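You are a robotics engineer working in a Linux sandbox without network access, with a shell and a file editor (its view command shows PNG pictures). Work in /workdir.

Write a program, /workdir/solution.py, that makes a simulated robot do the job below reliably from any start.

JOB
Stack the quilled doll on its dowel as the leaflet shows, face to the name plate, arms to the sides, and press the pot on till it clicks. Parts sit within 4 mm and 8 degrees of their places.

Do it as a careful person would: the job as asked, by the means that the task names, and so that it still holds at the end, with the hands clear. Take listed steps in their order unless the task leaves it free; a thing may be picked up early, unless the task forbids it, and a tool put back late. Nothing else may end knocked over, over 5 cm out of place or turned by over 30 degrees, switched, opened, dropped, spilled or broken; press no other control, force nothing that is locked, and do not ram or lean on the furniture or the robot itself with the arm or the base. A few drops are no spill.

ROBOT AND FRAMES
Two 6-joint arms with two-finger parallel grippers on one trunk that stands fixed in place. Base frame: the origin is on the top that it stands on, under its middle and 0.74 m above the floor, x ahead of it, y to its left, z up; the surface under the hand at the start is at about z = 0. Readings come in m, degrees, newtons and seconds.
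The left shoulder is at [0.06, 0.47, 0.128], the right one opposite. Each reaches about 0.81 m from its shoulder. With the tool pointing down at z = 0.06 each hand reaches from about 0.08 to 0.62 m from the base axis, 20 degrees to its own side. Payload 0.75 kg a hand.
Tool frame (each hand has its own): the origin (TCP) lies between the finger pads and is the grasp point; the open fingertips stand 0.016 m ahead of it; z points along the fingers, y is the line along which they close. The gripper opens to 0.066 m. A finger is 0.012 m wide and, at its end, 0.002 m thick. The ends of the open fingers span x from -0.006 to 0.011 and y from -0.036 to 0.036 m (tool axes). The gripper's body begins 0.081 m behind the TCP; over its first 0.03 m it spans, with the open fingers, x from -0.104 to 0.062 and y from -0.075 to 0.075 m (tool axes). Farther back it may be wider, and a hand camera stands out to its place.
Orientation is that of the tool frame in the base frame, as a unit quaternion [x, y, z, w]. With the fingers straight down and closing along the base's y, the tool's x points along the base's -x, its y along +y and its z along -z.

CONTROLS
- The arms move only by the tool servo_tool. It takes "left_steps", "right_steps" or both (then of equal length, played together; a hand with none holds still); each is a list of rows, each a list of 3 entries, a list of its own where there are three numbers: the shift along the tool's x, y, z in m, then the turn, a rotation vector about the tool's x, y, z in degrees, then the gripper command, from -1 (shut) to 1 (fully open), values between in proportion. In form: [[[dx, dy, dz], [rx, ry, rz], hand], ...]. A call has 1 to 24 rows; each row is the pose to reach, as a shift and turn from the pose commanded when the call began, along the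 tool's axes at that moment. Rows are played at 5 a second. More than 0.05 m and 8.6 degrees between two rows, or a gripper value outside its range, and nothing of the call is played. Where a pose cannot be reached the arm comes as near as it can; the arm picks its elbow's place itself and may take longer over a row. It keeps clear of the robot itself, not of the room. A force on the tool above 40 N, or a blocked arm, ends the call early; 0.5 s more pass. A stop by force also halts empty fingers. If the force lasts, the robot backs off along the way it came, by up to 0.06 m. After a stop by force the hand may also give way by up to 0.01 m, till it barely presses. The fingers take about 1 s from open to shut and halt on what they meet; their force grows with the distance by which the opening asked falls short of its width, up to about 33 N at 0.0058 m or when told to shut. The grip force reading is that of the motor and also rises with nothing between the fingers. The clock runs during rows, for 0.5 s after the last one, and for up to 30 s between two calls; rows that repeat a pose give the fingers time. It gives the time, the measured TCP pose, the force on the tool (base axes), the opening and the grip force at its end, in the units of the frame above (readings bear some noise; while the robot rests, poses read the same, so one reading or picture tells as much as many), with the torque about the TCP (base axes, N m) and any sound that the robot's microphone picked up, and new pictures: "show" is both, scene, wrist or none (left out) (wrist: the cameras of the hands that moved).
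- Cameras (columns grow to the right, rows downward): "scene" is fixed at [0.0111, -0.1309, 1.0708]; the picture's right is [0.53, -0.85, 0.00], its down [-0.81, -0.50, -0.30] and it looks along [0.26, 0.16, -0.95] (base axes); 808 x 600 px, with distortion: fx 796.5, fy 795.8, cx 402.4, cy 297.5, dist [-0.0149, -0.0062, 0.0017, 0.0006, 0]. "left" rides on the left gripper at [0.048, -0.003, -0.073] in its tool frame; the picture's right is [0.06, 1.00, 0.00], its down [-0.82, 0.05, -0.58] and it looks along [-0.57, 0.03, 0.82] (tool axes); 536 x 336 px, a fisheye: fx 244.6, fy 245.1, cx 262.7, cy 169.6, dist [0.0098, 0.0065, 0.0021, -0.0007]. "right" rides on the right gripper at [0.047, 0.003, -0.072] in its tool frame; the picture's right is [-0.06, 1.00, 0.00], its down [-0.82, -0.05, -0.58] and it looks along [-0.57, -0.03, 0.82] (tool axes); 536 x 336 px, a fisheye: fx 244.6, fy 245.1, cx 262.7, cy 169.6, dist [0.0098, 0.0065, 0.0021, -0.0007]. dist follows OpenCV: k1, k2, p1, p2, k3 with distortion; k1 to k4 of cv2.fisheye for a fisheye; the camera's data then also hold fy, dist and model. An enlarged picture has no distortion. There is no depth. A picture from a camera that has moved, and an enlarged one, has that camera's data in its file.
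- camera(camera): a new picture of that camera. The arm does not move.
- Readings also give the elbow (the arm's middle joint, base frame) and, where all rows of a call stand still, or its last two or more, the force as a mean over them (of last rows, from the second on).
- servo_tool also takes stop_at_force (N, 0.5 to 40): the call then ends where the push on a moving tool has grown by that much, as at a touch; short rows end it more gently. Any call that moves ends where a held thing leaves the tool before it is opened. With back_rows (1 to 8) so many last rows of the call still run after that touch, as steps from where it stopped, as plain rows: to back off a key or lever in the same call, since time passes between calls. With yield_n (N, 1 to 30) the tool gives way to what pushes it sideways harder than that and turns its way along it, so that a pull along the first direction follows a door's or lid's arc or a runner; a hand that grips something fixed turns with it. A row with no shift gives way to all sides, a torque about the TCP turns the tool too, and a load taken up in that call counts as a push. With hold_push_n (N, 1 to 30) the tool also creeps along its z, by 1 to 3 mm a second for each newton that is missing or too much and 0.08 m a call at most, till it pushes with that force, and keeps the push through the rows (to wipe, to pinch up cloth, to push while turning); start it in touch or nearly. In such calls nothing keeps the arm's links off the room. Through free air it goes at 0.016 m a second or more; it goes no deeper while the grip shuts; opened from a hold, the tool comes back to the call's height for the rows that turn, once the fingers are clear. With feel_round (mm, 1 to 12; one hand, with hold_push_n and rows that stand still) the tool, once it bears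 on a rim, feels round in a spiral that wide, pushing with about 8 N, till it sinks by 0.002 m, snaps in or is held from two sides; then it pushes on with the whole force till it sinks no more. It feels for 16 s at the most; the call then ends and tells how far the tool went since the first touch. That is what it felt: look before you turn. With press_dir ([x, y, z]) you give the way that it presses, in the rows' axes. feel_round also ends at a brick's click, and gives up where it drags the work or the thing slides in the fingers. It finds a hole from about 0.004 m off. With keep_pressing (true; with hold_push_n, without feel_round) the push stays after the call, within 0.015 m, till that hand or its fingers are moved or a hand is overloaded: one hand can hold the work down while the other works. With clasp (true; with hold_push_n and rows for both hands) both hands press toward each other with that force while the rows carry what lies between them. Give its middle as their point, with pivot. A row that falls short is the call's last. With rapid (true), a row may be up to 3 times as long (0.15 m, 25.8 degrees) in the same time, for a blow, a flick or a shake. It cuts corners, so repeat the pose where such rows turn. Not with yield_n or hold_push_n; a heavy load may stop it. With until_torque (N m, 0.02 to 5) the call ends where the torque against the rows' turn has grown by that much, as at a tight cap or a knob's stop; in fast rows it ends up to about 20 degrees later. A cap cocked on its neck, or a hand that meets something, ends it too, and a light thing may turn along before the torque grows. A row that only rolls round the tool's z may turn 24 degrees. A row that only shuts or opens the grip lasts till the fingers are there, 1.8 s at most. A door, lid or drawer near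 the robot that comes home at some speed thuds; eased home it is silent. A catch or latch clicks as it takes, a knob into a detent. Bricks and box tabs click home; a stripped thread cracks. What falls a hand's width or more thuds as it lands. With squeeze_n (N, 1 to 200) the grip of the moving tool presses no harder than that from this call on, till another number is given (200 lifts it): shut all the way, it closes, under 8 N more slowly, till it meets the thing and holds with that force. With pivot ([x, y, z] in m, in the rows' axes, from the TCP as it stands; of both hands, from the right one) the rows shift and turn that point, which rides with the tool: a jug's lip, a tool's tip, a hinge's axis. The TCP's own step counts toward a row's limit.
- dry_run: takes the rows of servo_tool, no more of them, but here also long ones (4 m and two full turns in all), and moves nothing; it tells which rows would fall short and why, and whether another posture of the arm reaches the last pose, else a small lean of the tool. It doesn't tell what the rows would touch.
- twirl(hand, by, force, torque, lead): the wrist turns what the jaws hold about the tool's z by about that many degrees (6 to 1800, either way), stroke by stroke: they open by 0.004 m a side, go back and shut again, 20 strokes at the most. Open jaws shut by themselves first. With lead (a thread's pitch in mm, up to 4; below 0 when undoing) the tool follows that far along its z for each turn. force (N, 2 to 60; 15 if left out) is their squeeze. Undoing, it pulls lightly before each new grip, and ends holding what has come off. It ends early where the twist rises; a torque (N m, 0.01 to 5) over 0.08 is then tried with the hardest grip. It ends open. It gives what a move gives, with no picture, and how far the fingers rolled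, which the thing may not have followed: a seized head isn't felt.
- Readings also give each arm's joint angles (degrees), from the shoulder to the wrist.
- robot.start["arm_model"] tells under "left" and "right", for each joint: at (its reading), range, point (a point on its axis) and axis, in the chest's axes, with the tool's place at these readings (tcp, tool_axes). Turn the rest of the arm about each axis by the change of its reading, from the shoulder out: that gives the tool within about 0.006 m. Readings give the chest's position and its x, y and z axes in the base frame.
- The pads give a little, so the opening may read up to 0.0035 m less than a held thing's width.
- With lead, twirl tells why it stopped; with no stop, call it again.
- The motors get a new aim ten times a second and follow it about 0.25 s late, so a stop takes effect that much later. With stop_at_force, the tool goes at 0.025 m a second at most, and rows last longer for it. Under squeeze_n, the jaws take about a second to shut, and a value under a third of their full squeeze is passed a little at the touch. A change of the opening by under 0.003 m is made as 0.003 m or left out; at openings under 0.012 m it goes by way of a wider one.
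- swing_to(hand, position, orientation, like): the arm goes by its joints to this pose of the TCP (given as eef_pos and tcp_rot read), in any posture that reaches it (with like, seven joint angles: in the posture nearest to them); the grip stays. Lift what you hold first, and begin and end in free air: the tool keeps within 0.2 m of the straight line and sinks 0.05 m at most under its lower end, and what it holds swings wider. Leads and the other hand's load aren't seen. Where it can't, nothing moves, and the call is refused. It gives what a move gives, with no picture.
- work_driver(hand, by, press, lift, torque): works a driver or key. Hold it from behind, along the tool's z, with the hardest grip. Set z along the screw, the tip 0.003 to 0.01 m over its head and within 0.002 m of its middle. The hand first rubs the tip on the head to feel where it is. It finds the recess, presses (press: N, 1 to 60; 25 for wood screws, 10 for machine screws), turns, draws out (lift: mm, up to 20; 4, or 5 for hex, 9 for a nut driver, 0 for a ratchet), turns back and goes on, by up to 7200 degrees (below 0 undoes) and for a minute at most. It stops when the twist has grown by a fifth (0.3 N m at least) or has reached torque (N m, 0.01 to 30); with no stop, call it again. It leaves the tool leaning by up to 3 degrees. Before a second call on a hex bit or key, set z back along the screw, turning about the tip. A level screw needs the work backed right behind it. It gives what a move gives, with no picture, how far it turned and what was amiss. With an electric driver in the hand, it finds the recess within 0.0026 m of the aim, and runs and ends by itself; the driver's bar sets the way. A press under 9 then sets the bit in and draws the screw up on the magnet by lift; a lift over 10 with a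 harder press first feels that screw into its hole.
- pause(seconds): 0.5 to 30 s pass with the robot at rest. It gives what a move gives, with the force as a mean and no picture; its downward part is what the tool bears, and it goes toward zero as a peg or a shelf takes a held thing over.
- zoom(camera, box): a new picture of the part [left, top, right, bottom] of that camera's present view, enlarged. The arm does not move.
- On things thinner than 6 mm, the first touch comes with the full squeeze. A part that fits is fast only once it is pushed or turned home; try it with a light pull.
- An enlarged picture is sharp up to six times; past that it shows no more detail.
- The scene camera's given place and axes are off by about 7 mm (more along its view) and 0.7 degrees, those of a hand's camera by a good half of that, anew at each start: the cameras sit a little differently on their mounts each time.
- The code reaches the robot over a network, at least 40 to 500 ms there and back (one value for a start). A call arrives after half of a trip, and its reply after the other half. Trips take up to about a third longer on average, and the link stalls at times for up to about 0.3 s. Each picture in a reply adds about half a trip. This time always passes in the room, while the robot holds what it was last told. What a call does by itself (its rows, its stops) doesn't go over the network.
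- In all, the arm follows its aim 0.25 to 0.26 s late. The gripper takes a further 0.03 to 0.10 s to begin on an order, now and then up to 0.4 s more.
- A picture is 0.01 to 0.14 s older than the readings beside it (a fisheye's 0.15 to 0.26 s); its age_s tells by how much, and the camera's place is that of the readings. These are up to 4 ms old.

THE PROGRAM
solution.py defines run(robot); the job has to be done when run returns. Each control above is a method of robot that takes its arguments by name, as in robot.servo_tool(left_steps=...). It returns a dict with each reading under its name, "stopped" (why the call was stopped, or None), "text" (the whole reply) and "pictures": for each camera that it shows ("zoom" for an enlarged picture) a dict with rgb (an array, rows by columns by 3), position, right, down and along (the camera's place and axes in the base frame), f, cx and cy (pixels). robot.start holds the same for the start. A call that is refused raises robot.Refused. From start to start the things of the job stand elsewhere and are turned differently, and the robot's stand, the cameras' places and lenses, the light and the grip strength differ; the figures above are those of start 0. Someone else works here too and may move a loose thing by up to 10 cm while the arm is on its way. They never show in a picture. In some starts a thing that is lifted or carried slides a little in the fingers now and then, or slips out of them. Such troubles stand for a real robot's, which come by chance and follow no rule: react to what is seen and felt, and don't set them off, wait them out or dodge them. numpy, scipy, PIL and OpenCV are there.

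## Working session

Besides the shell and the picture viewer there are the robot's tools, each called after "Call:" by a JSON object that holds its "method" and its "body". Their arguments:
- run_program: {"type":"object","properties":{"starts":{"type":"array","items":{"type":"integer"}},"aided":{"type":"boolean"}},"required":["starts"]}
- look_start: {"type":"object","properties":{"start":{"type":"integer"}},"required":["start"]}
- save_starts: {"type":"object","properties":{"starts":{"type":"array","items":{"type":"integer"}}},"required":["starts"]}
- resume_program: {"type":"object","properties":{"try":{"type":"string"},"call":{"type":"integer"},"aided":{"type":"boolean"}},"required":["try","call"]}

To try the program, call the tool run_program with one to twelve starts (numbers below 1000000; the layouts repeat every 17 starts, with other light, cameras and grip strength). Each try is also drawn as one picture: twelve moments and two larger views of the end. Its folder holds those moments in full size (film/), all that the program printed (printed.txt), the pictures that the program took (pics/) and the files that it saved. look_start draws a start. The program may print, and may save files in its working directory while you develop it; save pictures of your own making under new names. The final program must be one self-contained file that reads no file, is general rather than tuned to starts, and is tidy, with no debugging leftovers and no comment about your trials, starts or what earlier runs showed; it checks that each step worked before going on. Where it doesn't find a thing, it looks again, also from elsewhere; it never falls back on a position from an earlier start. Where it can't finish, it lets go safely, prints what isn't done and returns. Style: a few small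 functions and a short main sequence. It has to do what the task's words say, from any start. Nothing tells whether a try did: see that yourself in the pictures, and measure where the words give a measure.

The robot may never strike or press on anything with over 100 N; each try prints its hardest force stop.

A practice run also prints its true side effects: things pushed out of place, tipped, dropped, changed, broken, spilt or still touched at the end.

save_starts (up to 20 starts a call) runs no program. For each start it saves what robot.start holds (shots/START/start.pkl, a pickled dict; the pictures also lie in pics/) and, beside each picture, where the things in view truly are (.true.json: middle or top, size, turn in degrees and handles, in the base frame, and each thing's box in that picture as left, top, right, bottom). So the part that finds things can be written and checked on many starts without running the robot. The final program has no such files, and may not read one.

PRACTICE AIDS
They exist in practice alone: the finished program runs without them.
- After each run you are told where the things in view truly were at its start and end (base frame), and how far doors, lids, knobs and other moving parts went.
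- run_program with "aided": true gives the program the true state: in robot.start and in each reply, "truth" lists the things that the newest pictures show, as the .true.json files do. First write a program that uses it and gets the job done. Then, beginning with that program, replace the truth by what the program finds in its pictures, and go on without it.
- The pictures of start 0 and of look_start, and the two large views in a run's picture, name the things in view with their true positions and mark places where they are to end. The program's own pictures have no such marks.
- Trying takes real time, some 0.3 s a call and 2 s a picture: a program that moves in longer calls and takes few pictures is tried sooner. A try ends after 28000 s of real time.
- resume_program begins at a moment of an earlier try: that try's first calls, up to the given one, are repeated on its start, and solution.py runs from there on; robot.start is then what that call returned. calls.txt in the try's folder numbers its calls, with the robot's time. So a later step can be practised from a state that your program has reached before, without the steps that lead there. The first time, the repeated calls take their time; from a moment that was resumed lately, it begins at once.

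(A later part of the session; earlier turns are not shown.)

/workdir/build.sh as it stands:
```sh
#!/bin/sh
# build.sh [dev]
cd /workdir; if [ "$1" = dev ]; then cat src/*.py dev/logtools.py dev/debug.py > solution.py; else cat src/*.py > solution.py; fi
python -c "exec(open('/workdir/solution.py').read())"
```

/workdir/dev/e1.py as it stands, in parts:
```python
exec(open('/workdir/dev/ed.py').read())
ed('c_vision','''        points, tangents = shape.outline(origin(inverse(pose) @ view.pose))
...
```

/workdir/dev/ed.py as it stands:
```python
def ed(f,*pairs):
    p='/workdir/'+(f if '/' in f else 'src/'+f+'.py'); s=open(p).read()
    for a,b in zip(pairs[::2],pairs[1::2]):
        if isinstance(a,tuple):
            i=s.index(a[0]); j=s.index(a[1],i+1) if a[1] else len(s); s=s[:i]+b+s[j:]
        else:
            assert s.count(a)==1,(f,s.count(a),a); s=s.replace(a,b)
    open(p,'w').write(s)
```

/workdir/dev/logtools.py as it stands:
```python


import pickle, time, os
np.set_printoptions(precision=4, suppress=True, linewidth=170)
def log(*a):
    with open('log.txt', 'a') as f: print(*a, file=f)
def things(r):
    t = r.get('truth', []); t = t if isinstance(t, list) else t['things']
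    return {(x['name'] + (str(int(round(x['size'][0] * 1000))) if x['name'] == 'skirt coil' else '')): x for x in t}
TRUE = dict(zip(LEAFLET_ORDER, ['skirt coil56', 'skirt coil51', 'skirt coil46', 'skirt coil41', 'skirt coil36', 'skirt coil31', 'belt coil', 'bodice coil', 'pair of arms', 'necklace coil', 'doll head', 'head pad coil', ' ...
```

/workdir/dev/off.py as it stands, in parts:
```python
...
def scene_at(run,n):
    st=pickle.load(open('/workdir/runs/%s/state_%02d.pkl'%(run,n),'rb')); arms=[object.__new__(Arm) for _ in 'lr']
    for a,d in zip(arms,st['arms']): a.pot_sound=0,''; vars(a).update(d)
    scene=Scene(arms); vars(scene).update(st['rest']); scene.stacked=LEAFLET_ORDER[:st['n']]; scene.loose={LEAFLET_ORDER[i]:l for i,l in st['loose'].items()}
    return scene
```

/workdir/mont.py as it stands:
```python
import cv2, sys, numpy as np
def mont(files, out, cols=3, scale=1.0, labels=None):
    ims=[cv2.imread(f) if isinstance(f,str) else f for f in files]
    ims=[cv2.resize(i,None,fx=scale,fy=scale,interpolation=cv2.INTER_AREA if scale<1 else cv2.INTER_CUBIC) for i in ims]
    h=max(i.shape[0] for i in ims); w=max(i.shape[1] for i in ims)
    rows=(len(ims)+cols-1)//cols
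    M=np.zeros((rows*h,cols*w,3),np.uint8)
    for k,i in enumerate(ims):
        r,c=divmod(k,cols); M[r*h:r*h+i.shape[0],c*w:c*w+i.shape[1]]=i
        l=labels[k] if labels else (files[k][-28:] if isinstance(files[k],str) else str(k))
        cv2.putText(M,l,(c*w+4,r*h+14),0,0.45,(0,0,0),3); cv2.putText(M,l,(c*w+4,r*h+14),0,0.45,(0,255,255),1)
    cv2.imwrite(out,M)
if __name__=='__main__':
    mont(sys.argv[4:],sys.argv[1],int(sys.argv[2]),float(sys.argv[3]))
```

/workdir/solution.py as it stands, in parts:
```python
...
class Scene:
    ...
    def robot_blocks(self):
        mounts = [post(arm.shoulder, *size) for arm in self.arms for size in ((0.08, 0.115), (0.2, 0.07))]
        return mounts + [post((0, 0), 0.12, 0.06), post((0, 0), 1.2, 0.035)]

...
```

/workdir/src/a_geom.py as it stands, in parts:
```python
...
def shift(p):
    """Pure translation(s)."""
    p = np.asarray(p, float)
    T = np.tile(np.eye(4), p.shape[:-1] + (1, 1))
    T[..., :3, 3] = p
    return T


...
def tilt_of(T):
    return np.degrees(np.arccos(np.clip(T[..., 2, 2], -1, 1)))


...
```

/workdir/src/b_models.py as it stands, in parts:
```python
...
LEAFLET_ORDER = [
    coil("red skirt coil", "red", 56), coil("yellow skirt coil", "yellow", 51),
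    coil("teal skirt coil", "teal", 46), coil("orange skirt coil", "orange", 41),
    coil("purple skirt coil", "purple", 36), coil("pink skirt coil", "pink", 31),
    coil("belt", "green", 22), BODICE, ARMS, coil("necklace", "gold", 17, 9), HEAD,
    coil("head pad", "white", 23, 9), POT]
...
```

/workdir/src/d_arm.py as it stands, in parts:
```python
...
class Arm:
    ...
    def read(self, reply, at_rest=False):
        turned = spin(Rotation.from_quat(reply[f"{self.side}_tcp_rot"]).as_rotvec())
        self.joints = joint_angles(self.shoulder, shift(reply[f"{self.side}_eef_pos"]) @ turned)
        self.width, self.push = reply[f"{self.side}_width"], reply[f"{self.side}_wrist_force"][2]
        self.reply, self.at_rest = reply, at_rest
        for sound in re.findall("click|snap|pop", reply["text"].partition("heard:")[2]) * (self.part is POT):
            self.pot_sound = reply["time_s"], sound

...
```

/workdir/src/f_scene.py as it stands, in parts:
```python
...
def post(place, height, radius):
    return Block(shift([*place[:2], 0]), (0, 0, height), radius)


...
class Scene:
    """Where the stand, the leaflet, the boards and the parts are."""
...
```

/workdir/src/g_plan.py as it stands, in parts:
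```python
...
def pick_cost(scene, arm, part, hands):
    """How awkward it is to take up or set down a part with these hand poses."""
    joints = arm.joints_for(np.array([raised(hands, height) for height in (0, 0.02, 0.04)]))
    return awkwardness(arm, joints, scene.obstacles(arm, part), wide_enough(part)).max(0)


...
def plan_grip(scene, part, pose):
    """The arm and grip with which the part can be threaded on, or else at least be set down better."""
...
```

View /workdir/v/a.png

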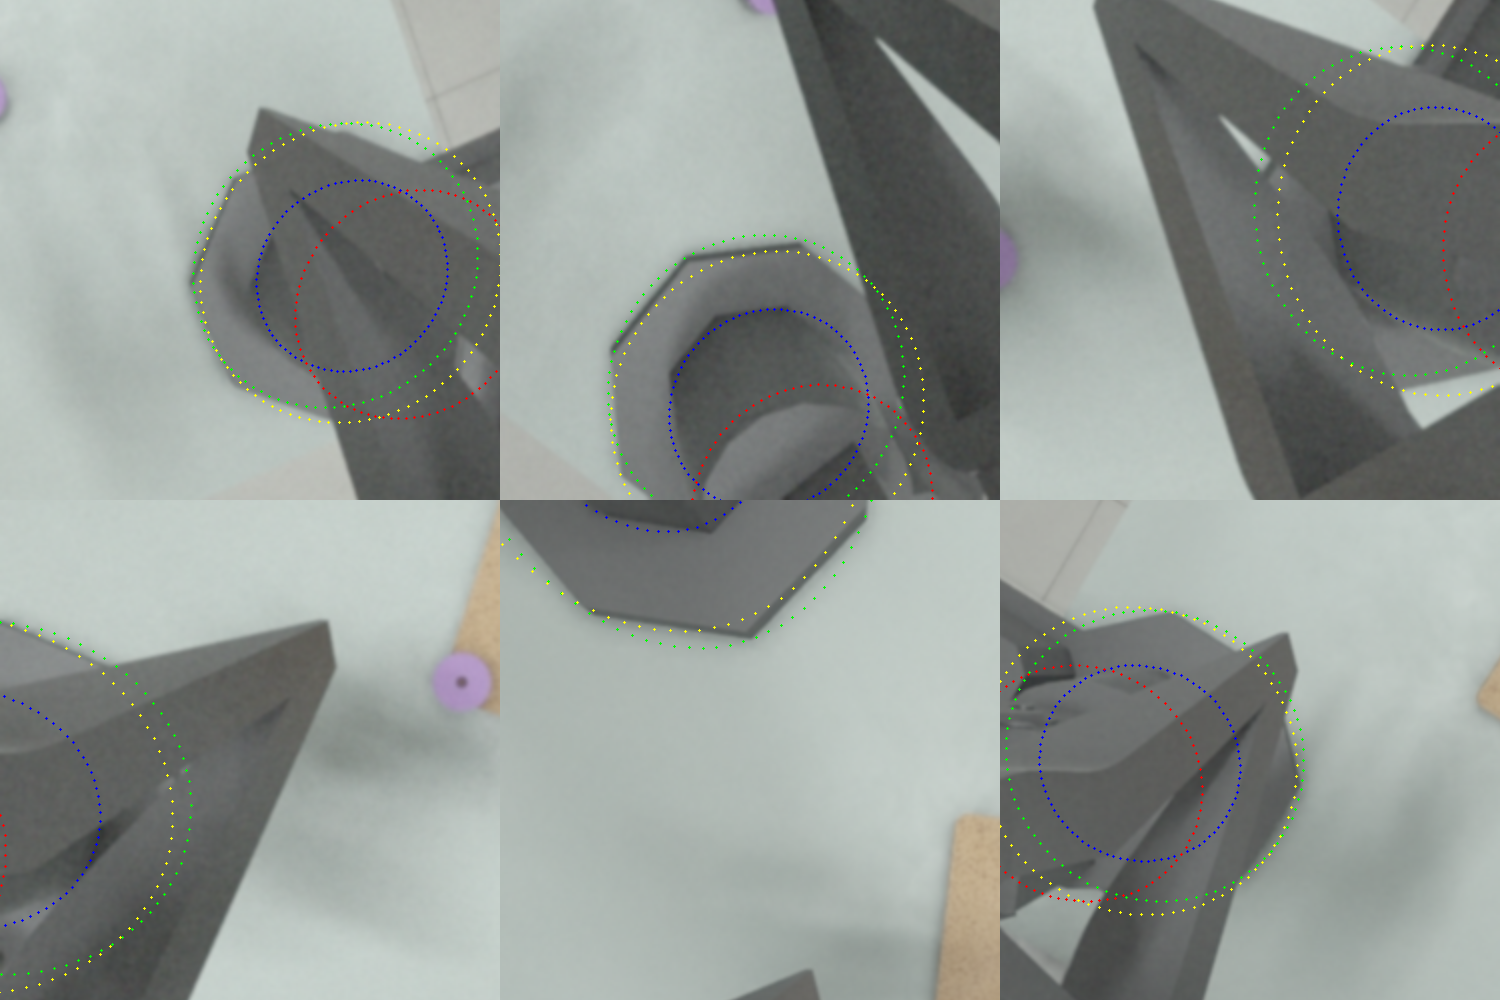

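```bash
cd /workdir && ls runs/*/state_11.pkl | tail -30 | tr '\n' ' '; cat > dev/t72.py <<'E'
exec(open('/workdir/dev/off.py').read())
sc=scene_at('023_start40',11); PADP=LEAFLET_ORDER[11]
def rb(sizes):
    def f(self):
        return [post(arm.shoulder,*s) for arm in self.arms for s in sizes]+[post((0,0),0.12,0.06),post((0,0),1.2,0.035)]
    return f
for name,sizes in(('old',((0.08,0.115),(0.2,0.07))),('new',((0.012,0.11),(0.2,0.075)))):
    Scene.robot_blocks=rb(sizes)
    for ang in(38,80):
        out=[]
        for r in(0.115,0.12,0.125,0.13,0.135,0.14,0.15,0.16):
            T=shift([0.06+r*np.cos(np.radians(ang)),-0.47+r*np.sin(np.radians(ang)),0.005]); sc.loose[PADP]=[T]
            try:
                a,g=plan_grip(sc,PADP,T); out.append('%.3f:t%.0f c%.1f'%(r,180-tilt_of(T@g),pick_cost(sc,a,PADP,(T@g)[None])[0]))
            except Setback: out.append('%.3f:-'%r)
        print(name,ang,out)
E
python dev/t72.py
```

```text
runs/017_start12/state_11.pkl runs/017_start13/state_11.pkl runs/017_start16/state_11.pkl runs/017_start6/state_11.pkl runs/017_start9/state_11.pkl runs/020_start17/state_11.pkl runs/020_start23/state_11.pkl runs/020_start25/state_11.pkl runs/020_start27/state_11.pkl runs/020_start32/state_11.pkl runs/020_start4/state_11.pkl runs/020_start5/state_11.pkl runs/023_start22/state_11.pkl runs/023_start28/state_11.pkl runs/023_start31/state_11.pkl runs/023_start40/state_11.pkl runs/023_start48/state_11.pkl runs/023_start65/state_11.pkl runs/026_start114/state_11.pkl runs/030_start108/state_11.pkl runs/030_start114/state_11.pkl runs/030_start1704/state_11.pkl runs/030_start1706/state_11.pkl runs/032_start136/state_11.pkl runs/032_start147/state_11.pkl runs/032_start152/state_11.pkl runs/036_start148/state_11.pkl runs/036_start181/state_11.pkl runs/036_start184/state_11.pkl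 runs/036_start186/state_11.pkl old 38 ['0.115:-', '0.120:-', '0.125:t35 c0.6', '0.130:t35 c0.6', '0.135:t35 c0.6', '0.140:t35 c0.6', '0.150:t35 c0.6', '0.160:t35 c0.6']
old 80 ['0.115:-', '0.120:-', '0.125:t35 c0.6', '0.130:t35 c0.6', '0.135:t35 c0.6', '0.140:t35 c0.6', '0.150:t35 c0.6', '0.160:t28 c0.6']
new 38 ['0.115:-', '0.120:t35 c0.6', '0.125:t35 c0.6', '0.130:t35 c0.6', '0.135:t35 c0.6', '0.140:t35 c0.6', '0.150:t35 c0.6', '0.160:t35 c0.6']
new 80 ['0.115:-', '0.120:t35 c0.6', '0.125:t35 c0.6', '0.130:t35 c0.6', '0.135:t35 c0.6', '0.140:t35 c0.6', '0.150:t35 c0.6', '0.160:t28 c0.6']
```

```bash
cd /workdir && python - <<'E'
exec(open('/workdir/dev/ed.py').read())
ed('f_scene','((0.08, 0.115), (0.2, 0.07))','((0.015, 0.11), (0.2, 0.07))')
E
./build.sh; diff solution.py dev/final_v4.py; f=""; for s in 187 198 201 203 190 202 189; do f="$f $(ls runs/037_start$s/pics/*zoom.png | sort -V | tail -19 | head -1)"; done; python mont.py v/a.png 4 0.7 $f; cat src/a_geom.py src/b_models.py
```

```text
1042c1042
<         mounts = [post(arm.shoulder, *size) for arm in self.arms for size in ((0.015, 0.11), (0.2, 0.07))]
---
>         mounts = [post(arm.shoulder, *size) for arm in self.arms for size in ((0.08, 0.115), (0.2, 0.07))]
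"""Stack the quilled doll on its dowel and press the pot on.

The hand cameras first calibrate both arms on the cork boards and map the table. Each part is
then found by fitting its shape to enlarged pictures, gripped, measured again in the fingers,
guided down the dowel and checked on its seat. Poses are 4 x 4 matrices; lengths are in metres.
"""
import re
from contextlib import suppress
from functools import cached_property
from itertools import combinations, cycle

import cv2
import numpy as np
from scipy.ndimage import percentile_filter
from scipy.optimize import least_squares
from scipy.spatial.distance import cdist
from scipy.spatial.transform import Rotation

MM = 0.001
UP = np.array([0.0, 0.0, 1.0])
DIRECTIONS = Rotation.from_euler("yz", np.c_[np.arccos(np.linspace(-1, 1, 150)), 2.4 * np.arange(150)]).apply(UP)


class Setback(Exception):
    """A step did not work and may be tried again."""


TROUBLE = Setback, ValueError, cv2.error  # a useless picture may also make the arithmetic fail


# ---------------------------------------------------------------- geometry

def unit(v):
    return v / np.maximum(np.linalg.norm(v, axis=-1, keepdims=True), 1e-12)


def shift(p):
    """Pure translation(s)."""
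    p = np.asarray(p, float)
    T = np.tile(np.eye(4), p.shape[:-1] + (1, 1))
    T[..., :3, 3] = p
    return T


def spin(rotvec):
    """Pure rotation(s) by a rotation vector in radians."""
    T = shift(np.zeros(np.shape(rotvec)))
    R = Rotation.from_rotvec(np.reshape(rotvec, (-1, 3))).as_matrix()
    T[..., :3, :3] = R.reshape(T.shape[:-2] + (3, 3))
    return T


def turn(axis, degrees):
    return spin(np.multiply.outer(np.radians(degrees), np.eye(3)["xyz".index(axis)]))


def inverse(T):
    return np.linalg.inv(T)


def origin(T):
    return T[..., :3, 3]


def apart(a, b):
    return np.linalg.norm(origin(a) - origin(b), axis=-1)


def raised(T, height):
    return shift(np.multiply.outer(height, UP)) @ T


def moved_to(T, p):
    return shift(p - origin(T)) @ T


def turned_toward(T, point):
    """The pose turned about its own z so that its x comes nearest to a point."""
    x, y, _ = transform(inverse(T), point)[0]
    return T @ spin(np.arctan2(y, x) * UP)


def rotate(T, vectors):
    return vectors @ np.swapaxes(T[..., :3, :3], -1, -2)


def transform(T, points):
    return rotate(T, points) + T[..., None, :3, 3]


def rotvec_of(T):
    R = Rotation.from_matrix(T[..., :3, :3].reshape(-1, 3, 3))
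    return R.as_rotvec().reshape(T.shape[:-2] + (3,))


def angle_of(T):
    return np.degrees(np.linalg.norm(rotvec_of(T), axis=-1))


def tilt_of(T):
    return np.degrees(np.arccos(np.clip(T[..., 2, 2], -1, 1)))


def yaw_of(T):
    return np.degrees(np.arctan2(-T[..., 0, 1], T[..., 1, 1]))


def wrap(degrees, period=360):
    return (degrees + period / 2) % period - period / 2


def grid(*axes):
    """All combinations of the given values, one to a row."""
    return np.stack(np.meshgrid(*axes, indexing="ij"), -1).reshape(-1, len(axes)).astype(float)


# ---------------------------------------------------------------- shapes of the things

class Lathe:
    """A turned solid; its outside and its bore are given by (radius, height) pairs in mm."""

    def __init__(self, profile, colour, bore=None, frame=np.eye(4)):
        self.outer, self.colour, self.frame = np.array(profile) * MM, colour, frame
        self.inner = np.array(bore or [(0, profile[0][1]), (0, profile[-1][1])]) * MM
        self.corners = np.vstack([self.outer, self.inner[::-1]])
        self.sides = np.roll(self.corners, -1, 0) - self.corners
        self.normals = unit(self.sides[:, ::-1] * [1, -1])

    @staticmethod
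    def swept(rz, angle):
        return np.stack([rz[:, 0] * np.cos(angle), rz[:, 0] * np.sin(angle), rz[:, 1]], -1)

    def contains(self, points):
        x, y, z = transform(inverse(self.frame), points).T
        outer = np.interp(z, self.outer[:, 1], self.outer[:, 0], left=0, right=0)
        inner = np.interp(z, self.inner[:, 1], self.inner[:, 0])
        return (np.hypot(x, y) < outer - 0.02 * MM) & (np.hypot(x, y) > inner + 0.02 * MM)

    def rims(self, eye):
        """Points and tangents of the circles that show as edges."""
        angle = np.linspace(0, 2 * np.pi, int(20 + 2500 * self.outer[:, 0].max()), endpoint=False)
        outward = eye[0] * np.cos(angle) + eye[1] * np.sin(angle)
        facing = (self.normals[:, :1] * (outward - self.corners[:, :1])
                  + self.normals[:, 1:] * (eye[2] - self.corners[:, 1:])) > 0
        sharp = (self.normals * np.roll(self.normals, 1, 0)).sum(1) < 0.77
        shows = (facing != np.roll(facing, 1, 0)) | (facing & sharp[:, None])
        edge_on = abs(eye[2] - self.corners[:, 1]) < 0.15 * np.hypot(*eye[:2])  # the points would crowd on a line
        shows[edge_on, ::2] = shows[edge_on & (np.arange(len(shows)) >= len(self.outer))] = False
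        i, k = np.nonzero(shows & (self.corners[:, :1] > 0))
        return self.swept(self.corners[i], angle[k]), np.c_[-np.sin(angle[k]), np.cos(angle[k]), 0 * k]

    def flanks(self, eye):
        """Points and tangents of the straight lines where the surface curves out of sight."""
        i, rz = self.along_sides(len(self.outer) - 1, 1.2 * MM)
        normal = self.normals[i]
        cosine = (rz[:, 0] - normal[:, 1] * (eye[2] - rz[:, 1]) / normal[:, 0]) / (np.hypot(*eye[:2]) + 1e-9)
        seen = np.repeat(np.nonzero(abs(cosine) < 1)[0], 2)
        angle = np.arctan2(eye[1], eye[0]) + np.arccos(cosine[seen]) * (-1) ** np.arange(len(seen))
        return self.swept(rz[seen], angle), self.swept(unit(self.sides[i[seen]]), angle)

    def along_sides(self, count, spacing):
        steps = np.ceil(np.linalg.norm(self.sides[:count], axis=1) / spacing).astype(int)
        i = np.repeat(np.arange(count), steps)
        share = np.concatenate([(np.arange(n) + 0.5) / n for n in steps])
        return i, self.corners[i] + self.sides[i] * share[:, None]

    def outline(self, eye):
        eye = transform(inverse(self.frame), eye)[0]
        points, tangents = map(np.vstack, zip(self.rims(eye), self.flanks(eye)))
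        return transform(self.frame, points), rotate(self.frame, tangents)

    def line(self, angles, heights):
        """Points and tangents of a line on the outside."""
        points = self.swept(np.c_[np.interp(heights, self.outer[:, 1], self.outer[:, 0]), heights], angles)
        return points, unit(np.gradient(points, axis=0))

    def surface(self, spacing):
        """Evenly spread points and normals of the outside."""
        i, rz = self.along_sides(len(self.corners), spacing / 8)
        outside = (i <= len(self.outer)) | (i == len(self.corners) - 1)
        area = np.cumsum(2 * np.pi * rz[:, 0] * spacing / 8 * outside)
        k = np.searchsorted(area, np.arange(spacing ** 2 / 2, area[-1], spacing ** 2))
        angle = np.arange(len(k)) * np.pi * (3 - 5 ** 0.5)
        return (transform(self.frame, self.swept(rz[k], angle)),
                rotate(self.frame, self.swept(self.normals[i[k]], angle)))


class Solid:
    """Lathes joined together, with further edges given as points and tangents."""

    def __init__(self, lathes, edges, depth):
        self.lathes, self.edges = lathes, edges
        self.probes = np.geomspace(0.3 * MM, depth, int(10 + 300 * depth))

    def contains(self, points):
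        return np.any([lathe.contains(points) for lathe in self.lathes], axis=0)

    def hides(self, points, toward_eye):
        rays = points + self.probes[:, None, None] * toward_eye
        return self.contains(rays.reshape(-1, 3)).reshape(len(rays), -1).any(0)

    def outline(self, eye):
        """Points and tangents of the edges that are seen from `eye`."""
        points, tangents = map(np.vstack, zip(*(lathe.outline(eye) for lathe in self.lathes), *self.edges))
        seen = ~self.hides(points, unit(eye - points))
        return points[seen], tangents[seen]


class Part(Solid):
    """A part of the doll: z runs up its hole, x to its front, the origin is where it is gripped.

    `period` is the turn after which it looks the same (0 if round); `two_sided` parts have no top;
    `markings` are lines painted on the first lathe, each as angles in degrees and heights in mm.
    """

    def __init__(self, name, lathes, period=0, two_sided=False, markings=()):
        super().__init__(lathes, [lathes[0].line(np.radians(angles), z * MM) for angles, z in markings], 0.04)
        self.name, self.period, self.two_sided = name, period, two_sided
        self.colour, body = lathes[0].colour, lathes[0].outer
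        self.radius, self.below, self.above = body[:, 0].max(), -body[0, 1], body[-1, 1]
        self.spacing = MM + self.radius / 12
        surfaces = [lathe.surface(self.spacing) for lathe in lathes]
        points, normals = map(np.vstack, zip(*surfaces))
        paint = np.repeat([lathe.colour for lathe in lathes], [len(s[0]) for s in surfaces])
        bare = ~self.contains(points + 0.1 * MM * normals)
        self.points, self.normals, self.paint = points[bare], normals[bare], paint[bare]
        self.extent = np.linalg.norm(points, axis=1).max()
        self.screened = np.array([self.hides(self.points, way) & (self.normals @ way > 0.2) for way in DIRECTIONS])


def bored(profile, colour):
    low, high = profile[0][1], profile[-1][1]
    return Lathe(profile, colour, [(4.2, low), (3.5, low + 0.8), (3.5, high - 0.8), (4.2, high)])


def coil(name, colour, diameter, height=10):
    return Part(name, [bored([(diameter / 2, -height / 2), (diameter / 2, height / 2)], colour)], two_sided=True)


def pair_of_arms():
    across = turn("x", 90)
    forearm = [(1, -2.6), (2.3, -1.6), (2.8, 0), (2.8, 23), (3.7, 25), (3.4, 28), (2, 30.3), (0.01, 31)]
    return Part("pair of arms", [
        bored([(13.5, -4.5), (13.5, 4.5)], "blue"),
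        Lathe([(4.3, -24), (4.3, 24)], "blue", frame=across),
        Lathe([(2.8, -39), (2.8, 39)], "skin", frame=across),
        *(Lathe(forearm, "skin", frame=turn("z", side) @ shift([0, 40 * MM, 0]) @ turn("x", -2)) for side in (0, 180))
    ], period=180)


def doll_head():
    half = [(14, 2), (13.2, 5.8), (11.2, 9.6), (8, 13)]
    skull = bored([(r, -z) for r, z in half[::-1]] + half, "hair")
    bun = Lathe([(6.1, 12.5), (7.2, 15.6), (4.4, 20.4)], "hair", frame=raised(turn("y", -90), -0.6 * MM))
    around = np.linspace(0, 2 * np.pi, 14, endpoint=False)
    features = [(side + 12.5 * np.cos(around), z + high * np.sin(around))
                for side, z, high in ((-25.5, 0.5, 2.1), (25.5, 0.5, 2.1), (0, -7.2, 1))]
    sides, heights = np.array([(75, -13), (77.5, -9), (74, -4), (60, 2), (42, 5.8), (30, 7.2), (15, 8.25), (0, 8.55)]).T
    z = 8.55 - 21 * np.linspace(-1, 1, 61) ** 2
    hairline = np.interp(z, heights, sides) * np.sign(np.arange(-30, 31)), z
    head = Part("head", [skull, bun], period=360, markings=[hairline, *features])
    x, y, z = head.points.T / MM
    head.paint[(abs(z) > 12.9) | (abs(np.degrees(np.arctan2(y, x))) < np.interp(z, heights, sides))] = "skin"
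    return head


def water_pot():
    outside = [(9, -12.5), (13.5, -8.5), (15.5, -3.8), (15.5, 4.3), (12.3, 9.5), (7.3, 12.5), (7.3, 14.5), (10.5, 18.5)]
    inside = [(4, -12.5), (3.2, -11.7), (3.2, 0), (0, 0), (0, 8.8), (6, 8.8), (6, 15.3), (9, 18.5)]
    pot = Part("pot", [Lathe(outside, "clay", inside)], markings=[(np.arange(0, 360, 4), np.full(90, -3.6))])
    pot.paint[abs(pot.points[:, 2] + 1.6 * MM) < 2 * MM] = "pale"
    return pot


BODICE = Part("bodice", [bored([(11.5, -15), (13.5, -2), (13.5, 5)], "blue")])
ARMS, HEAD, POT = pair_of_arms(), doll_head(), water_pot()
LEAFLET_ORDER = [
    coil("red skirt coil", "red", 56), coil("yellow skirt coil", "yellow", 51),
    coil("teal skirt coil", "teal", 46), coil("orange skirt coil", "orange", 41),
    coil("purple skirt coil", "purple", 36), coil("pink skirt coil", "pink", 31),
    coil("belt", "green", 22), BODICE, ARMS, coil("necklace", "gold", 17, 9), HEAD,
    coil("head pad", "white", 23, 9), POT]

BASE_HALF, BASE_TOP, DOWEL_TOP = 48 * MM, 22 * MM, 179 * MM
BASE_MARKS = grid([-BASE_HALF, 0, BASE_HALF], [-BASE_HALF, 0, BASE_HALF], [BASE_TOP])
DOLL_FOOT = 24 * MM


def seat_height(part):
    """Height of the part's origin in the finished doll."""
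    under = LEAFLET_ORDER[:LEAFLET_ORDER.index(part)]
    return DOLL_FOOT + sum(p.below + p.above for p in under) + part.below


class StandOutline:
    """The edges of the stand and of the parts on it, as seen from one place; x points to the name plate."""

    def __init__(self, stacked, eye):
        top = DOWEL_TOP / MM
        lathes = [Lathe([(3, 120), (3, top - 3), (1.4, top)], "wood")]
        for part in stacked:
            lathes.append(Lathe(part.lathes[0].outer / MM, part.colour, frame=shift(seat_height(part) * UP)))
        ledges, edges = [(BASE_HALF - 0.2 * MM, BASE_TOP - 0.8 * MM), (50 * MM, 7.5 * MM), (50 * MM, 0.5 * MM)], []
        for side in turn("z", [0, 90, 180, 270]):
            x, z = max(ledges, key=lambda ledge: (ledge[0] - eye @ side[:3, 0]) / (eye[2] - ledge[1]))
            points = transform(side, grid([x], np.linspace(-0.9 * x, 0.9 * x, 30), [z]))
            edges.append((points, np.tile(side[:3, 1], (len(points), 1))))
        self.edges = Solid(lathes, edges, 0.15).outline(eye)

    def outline(self, _eye):
        return self.edges
```

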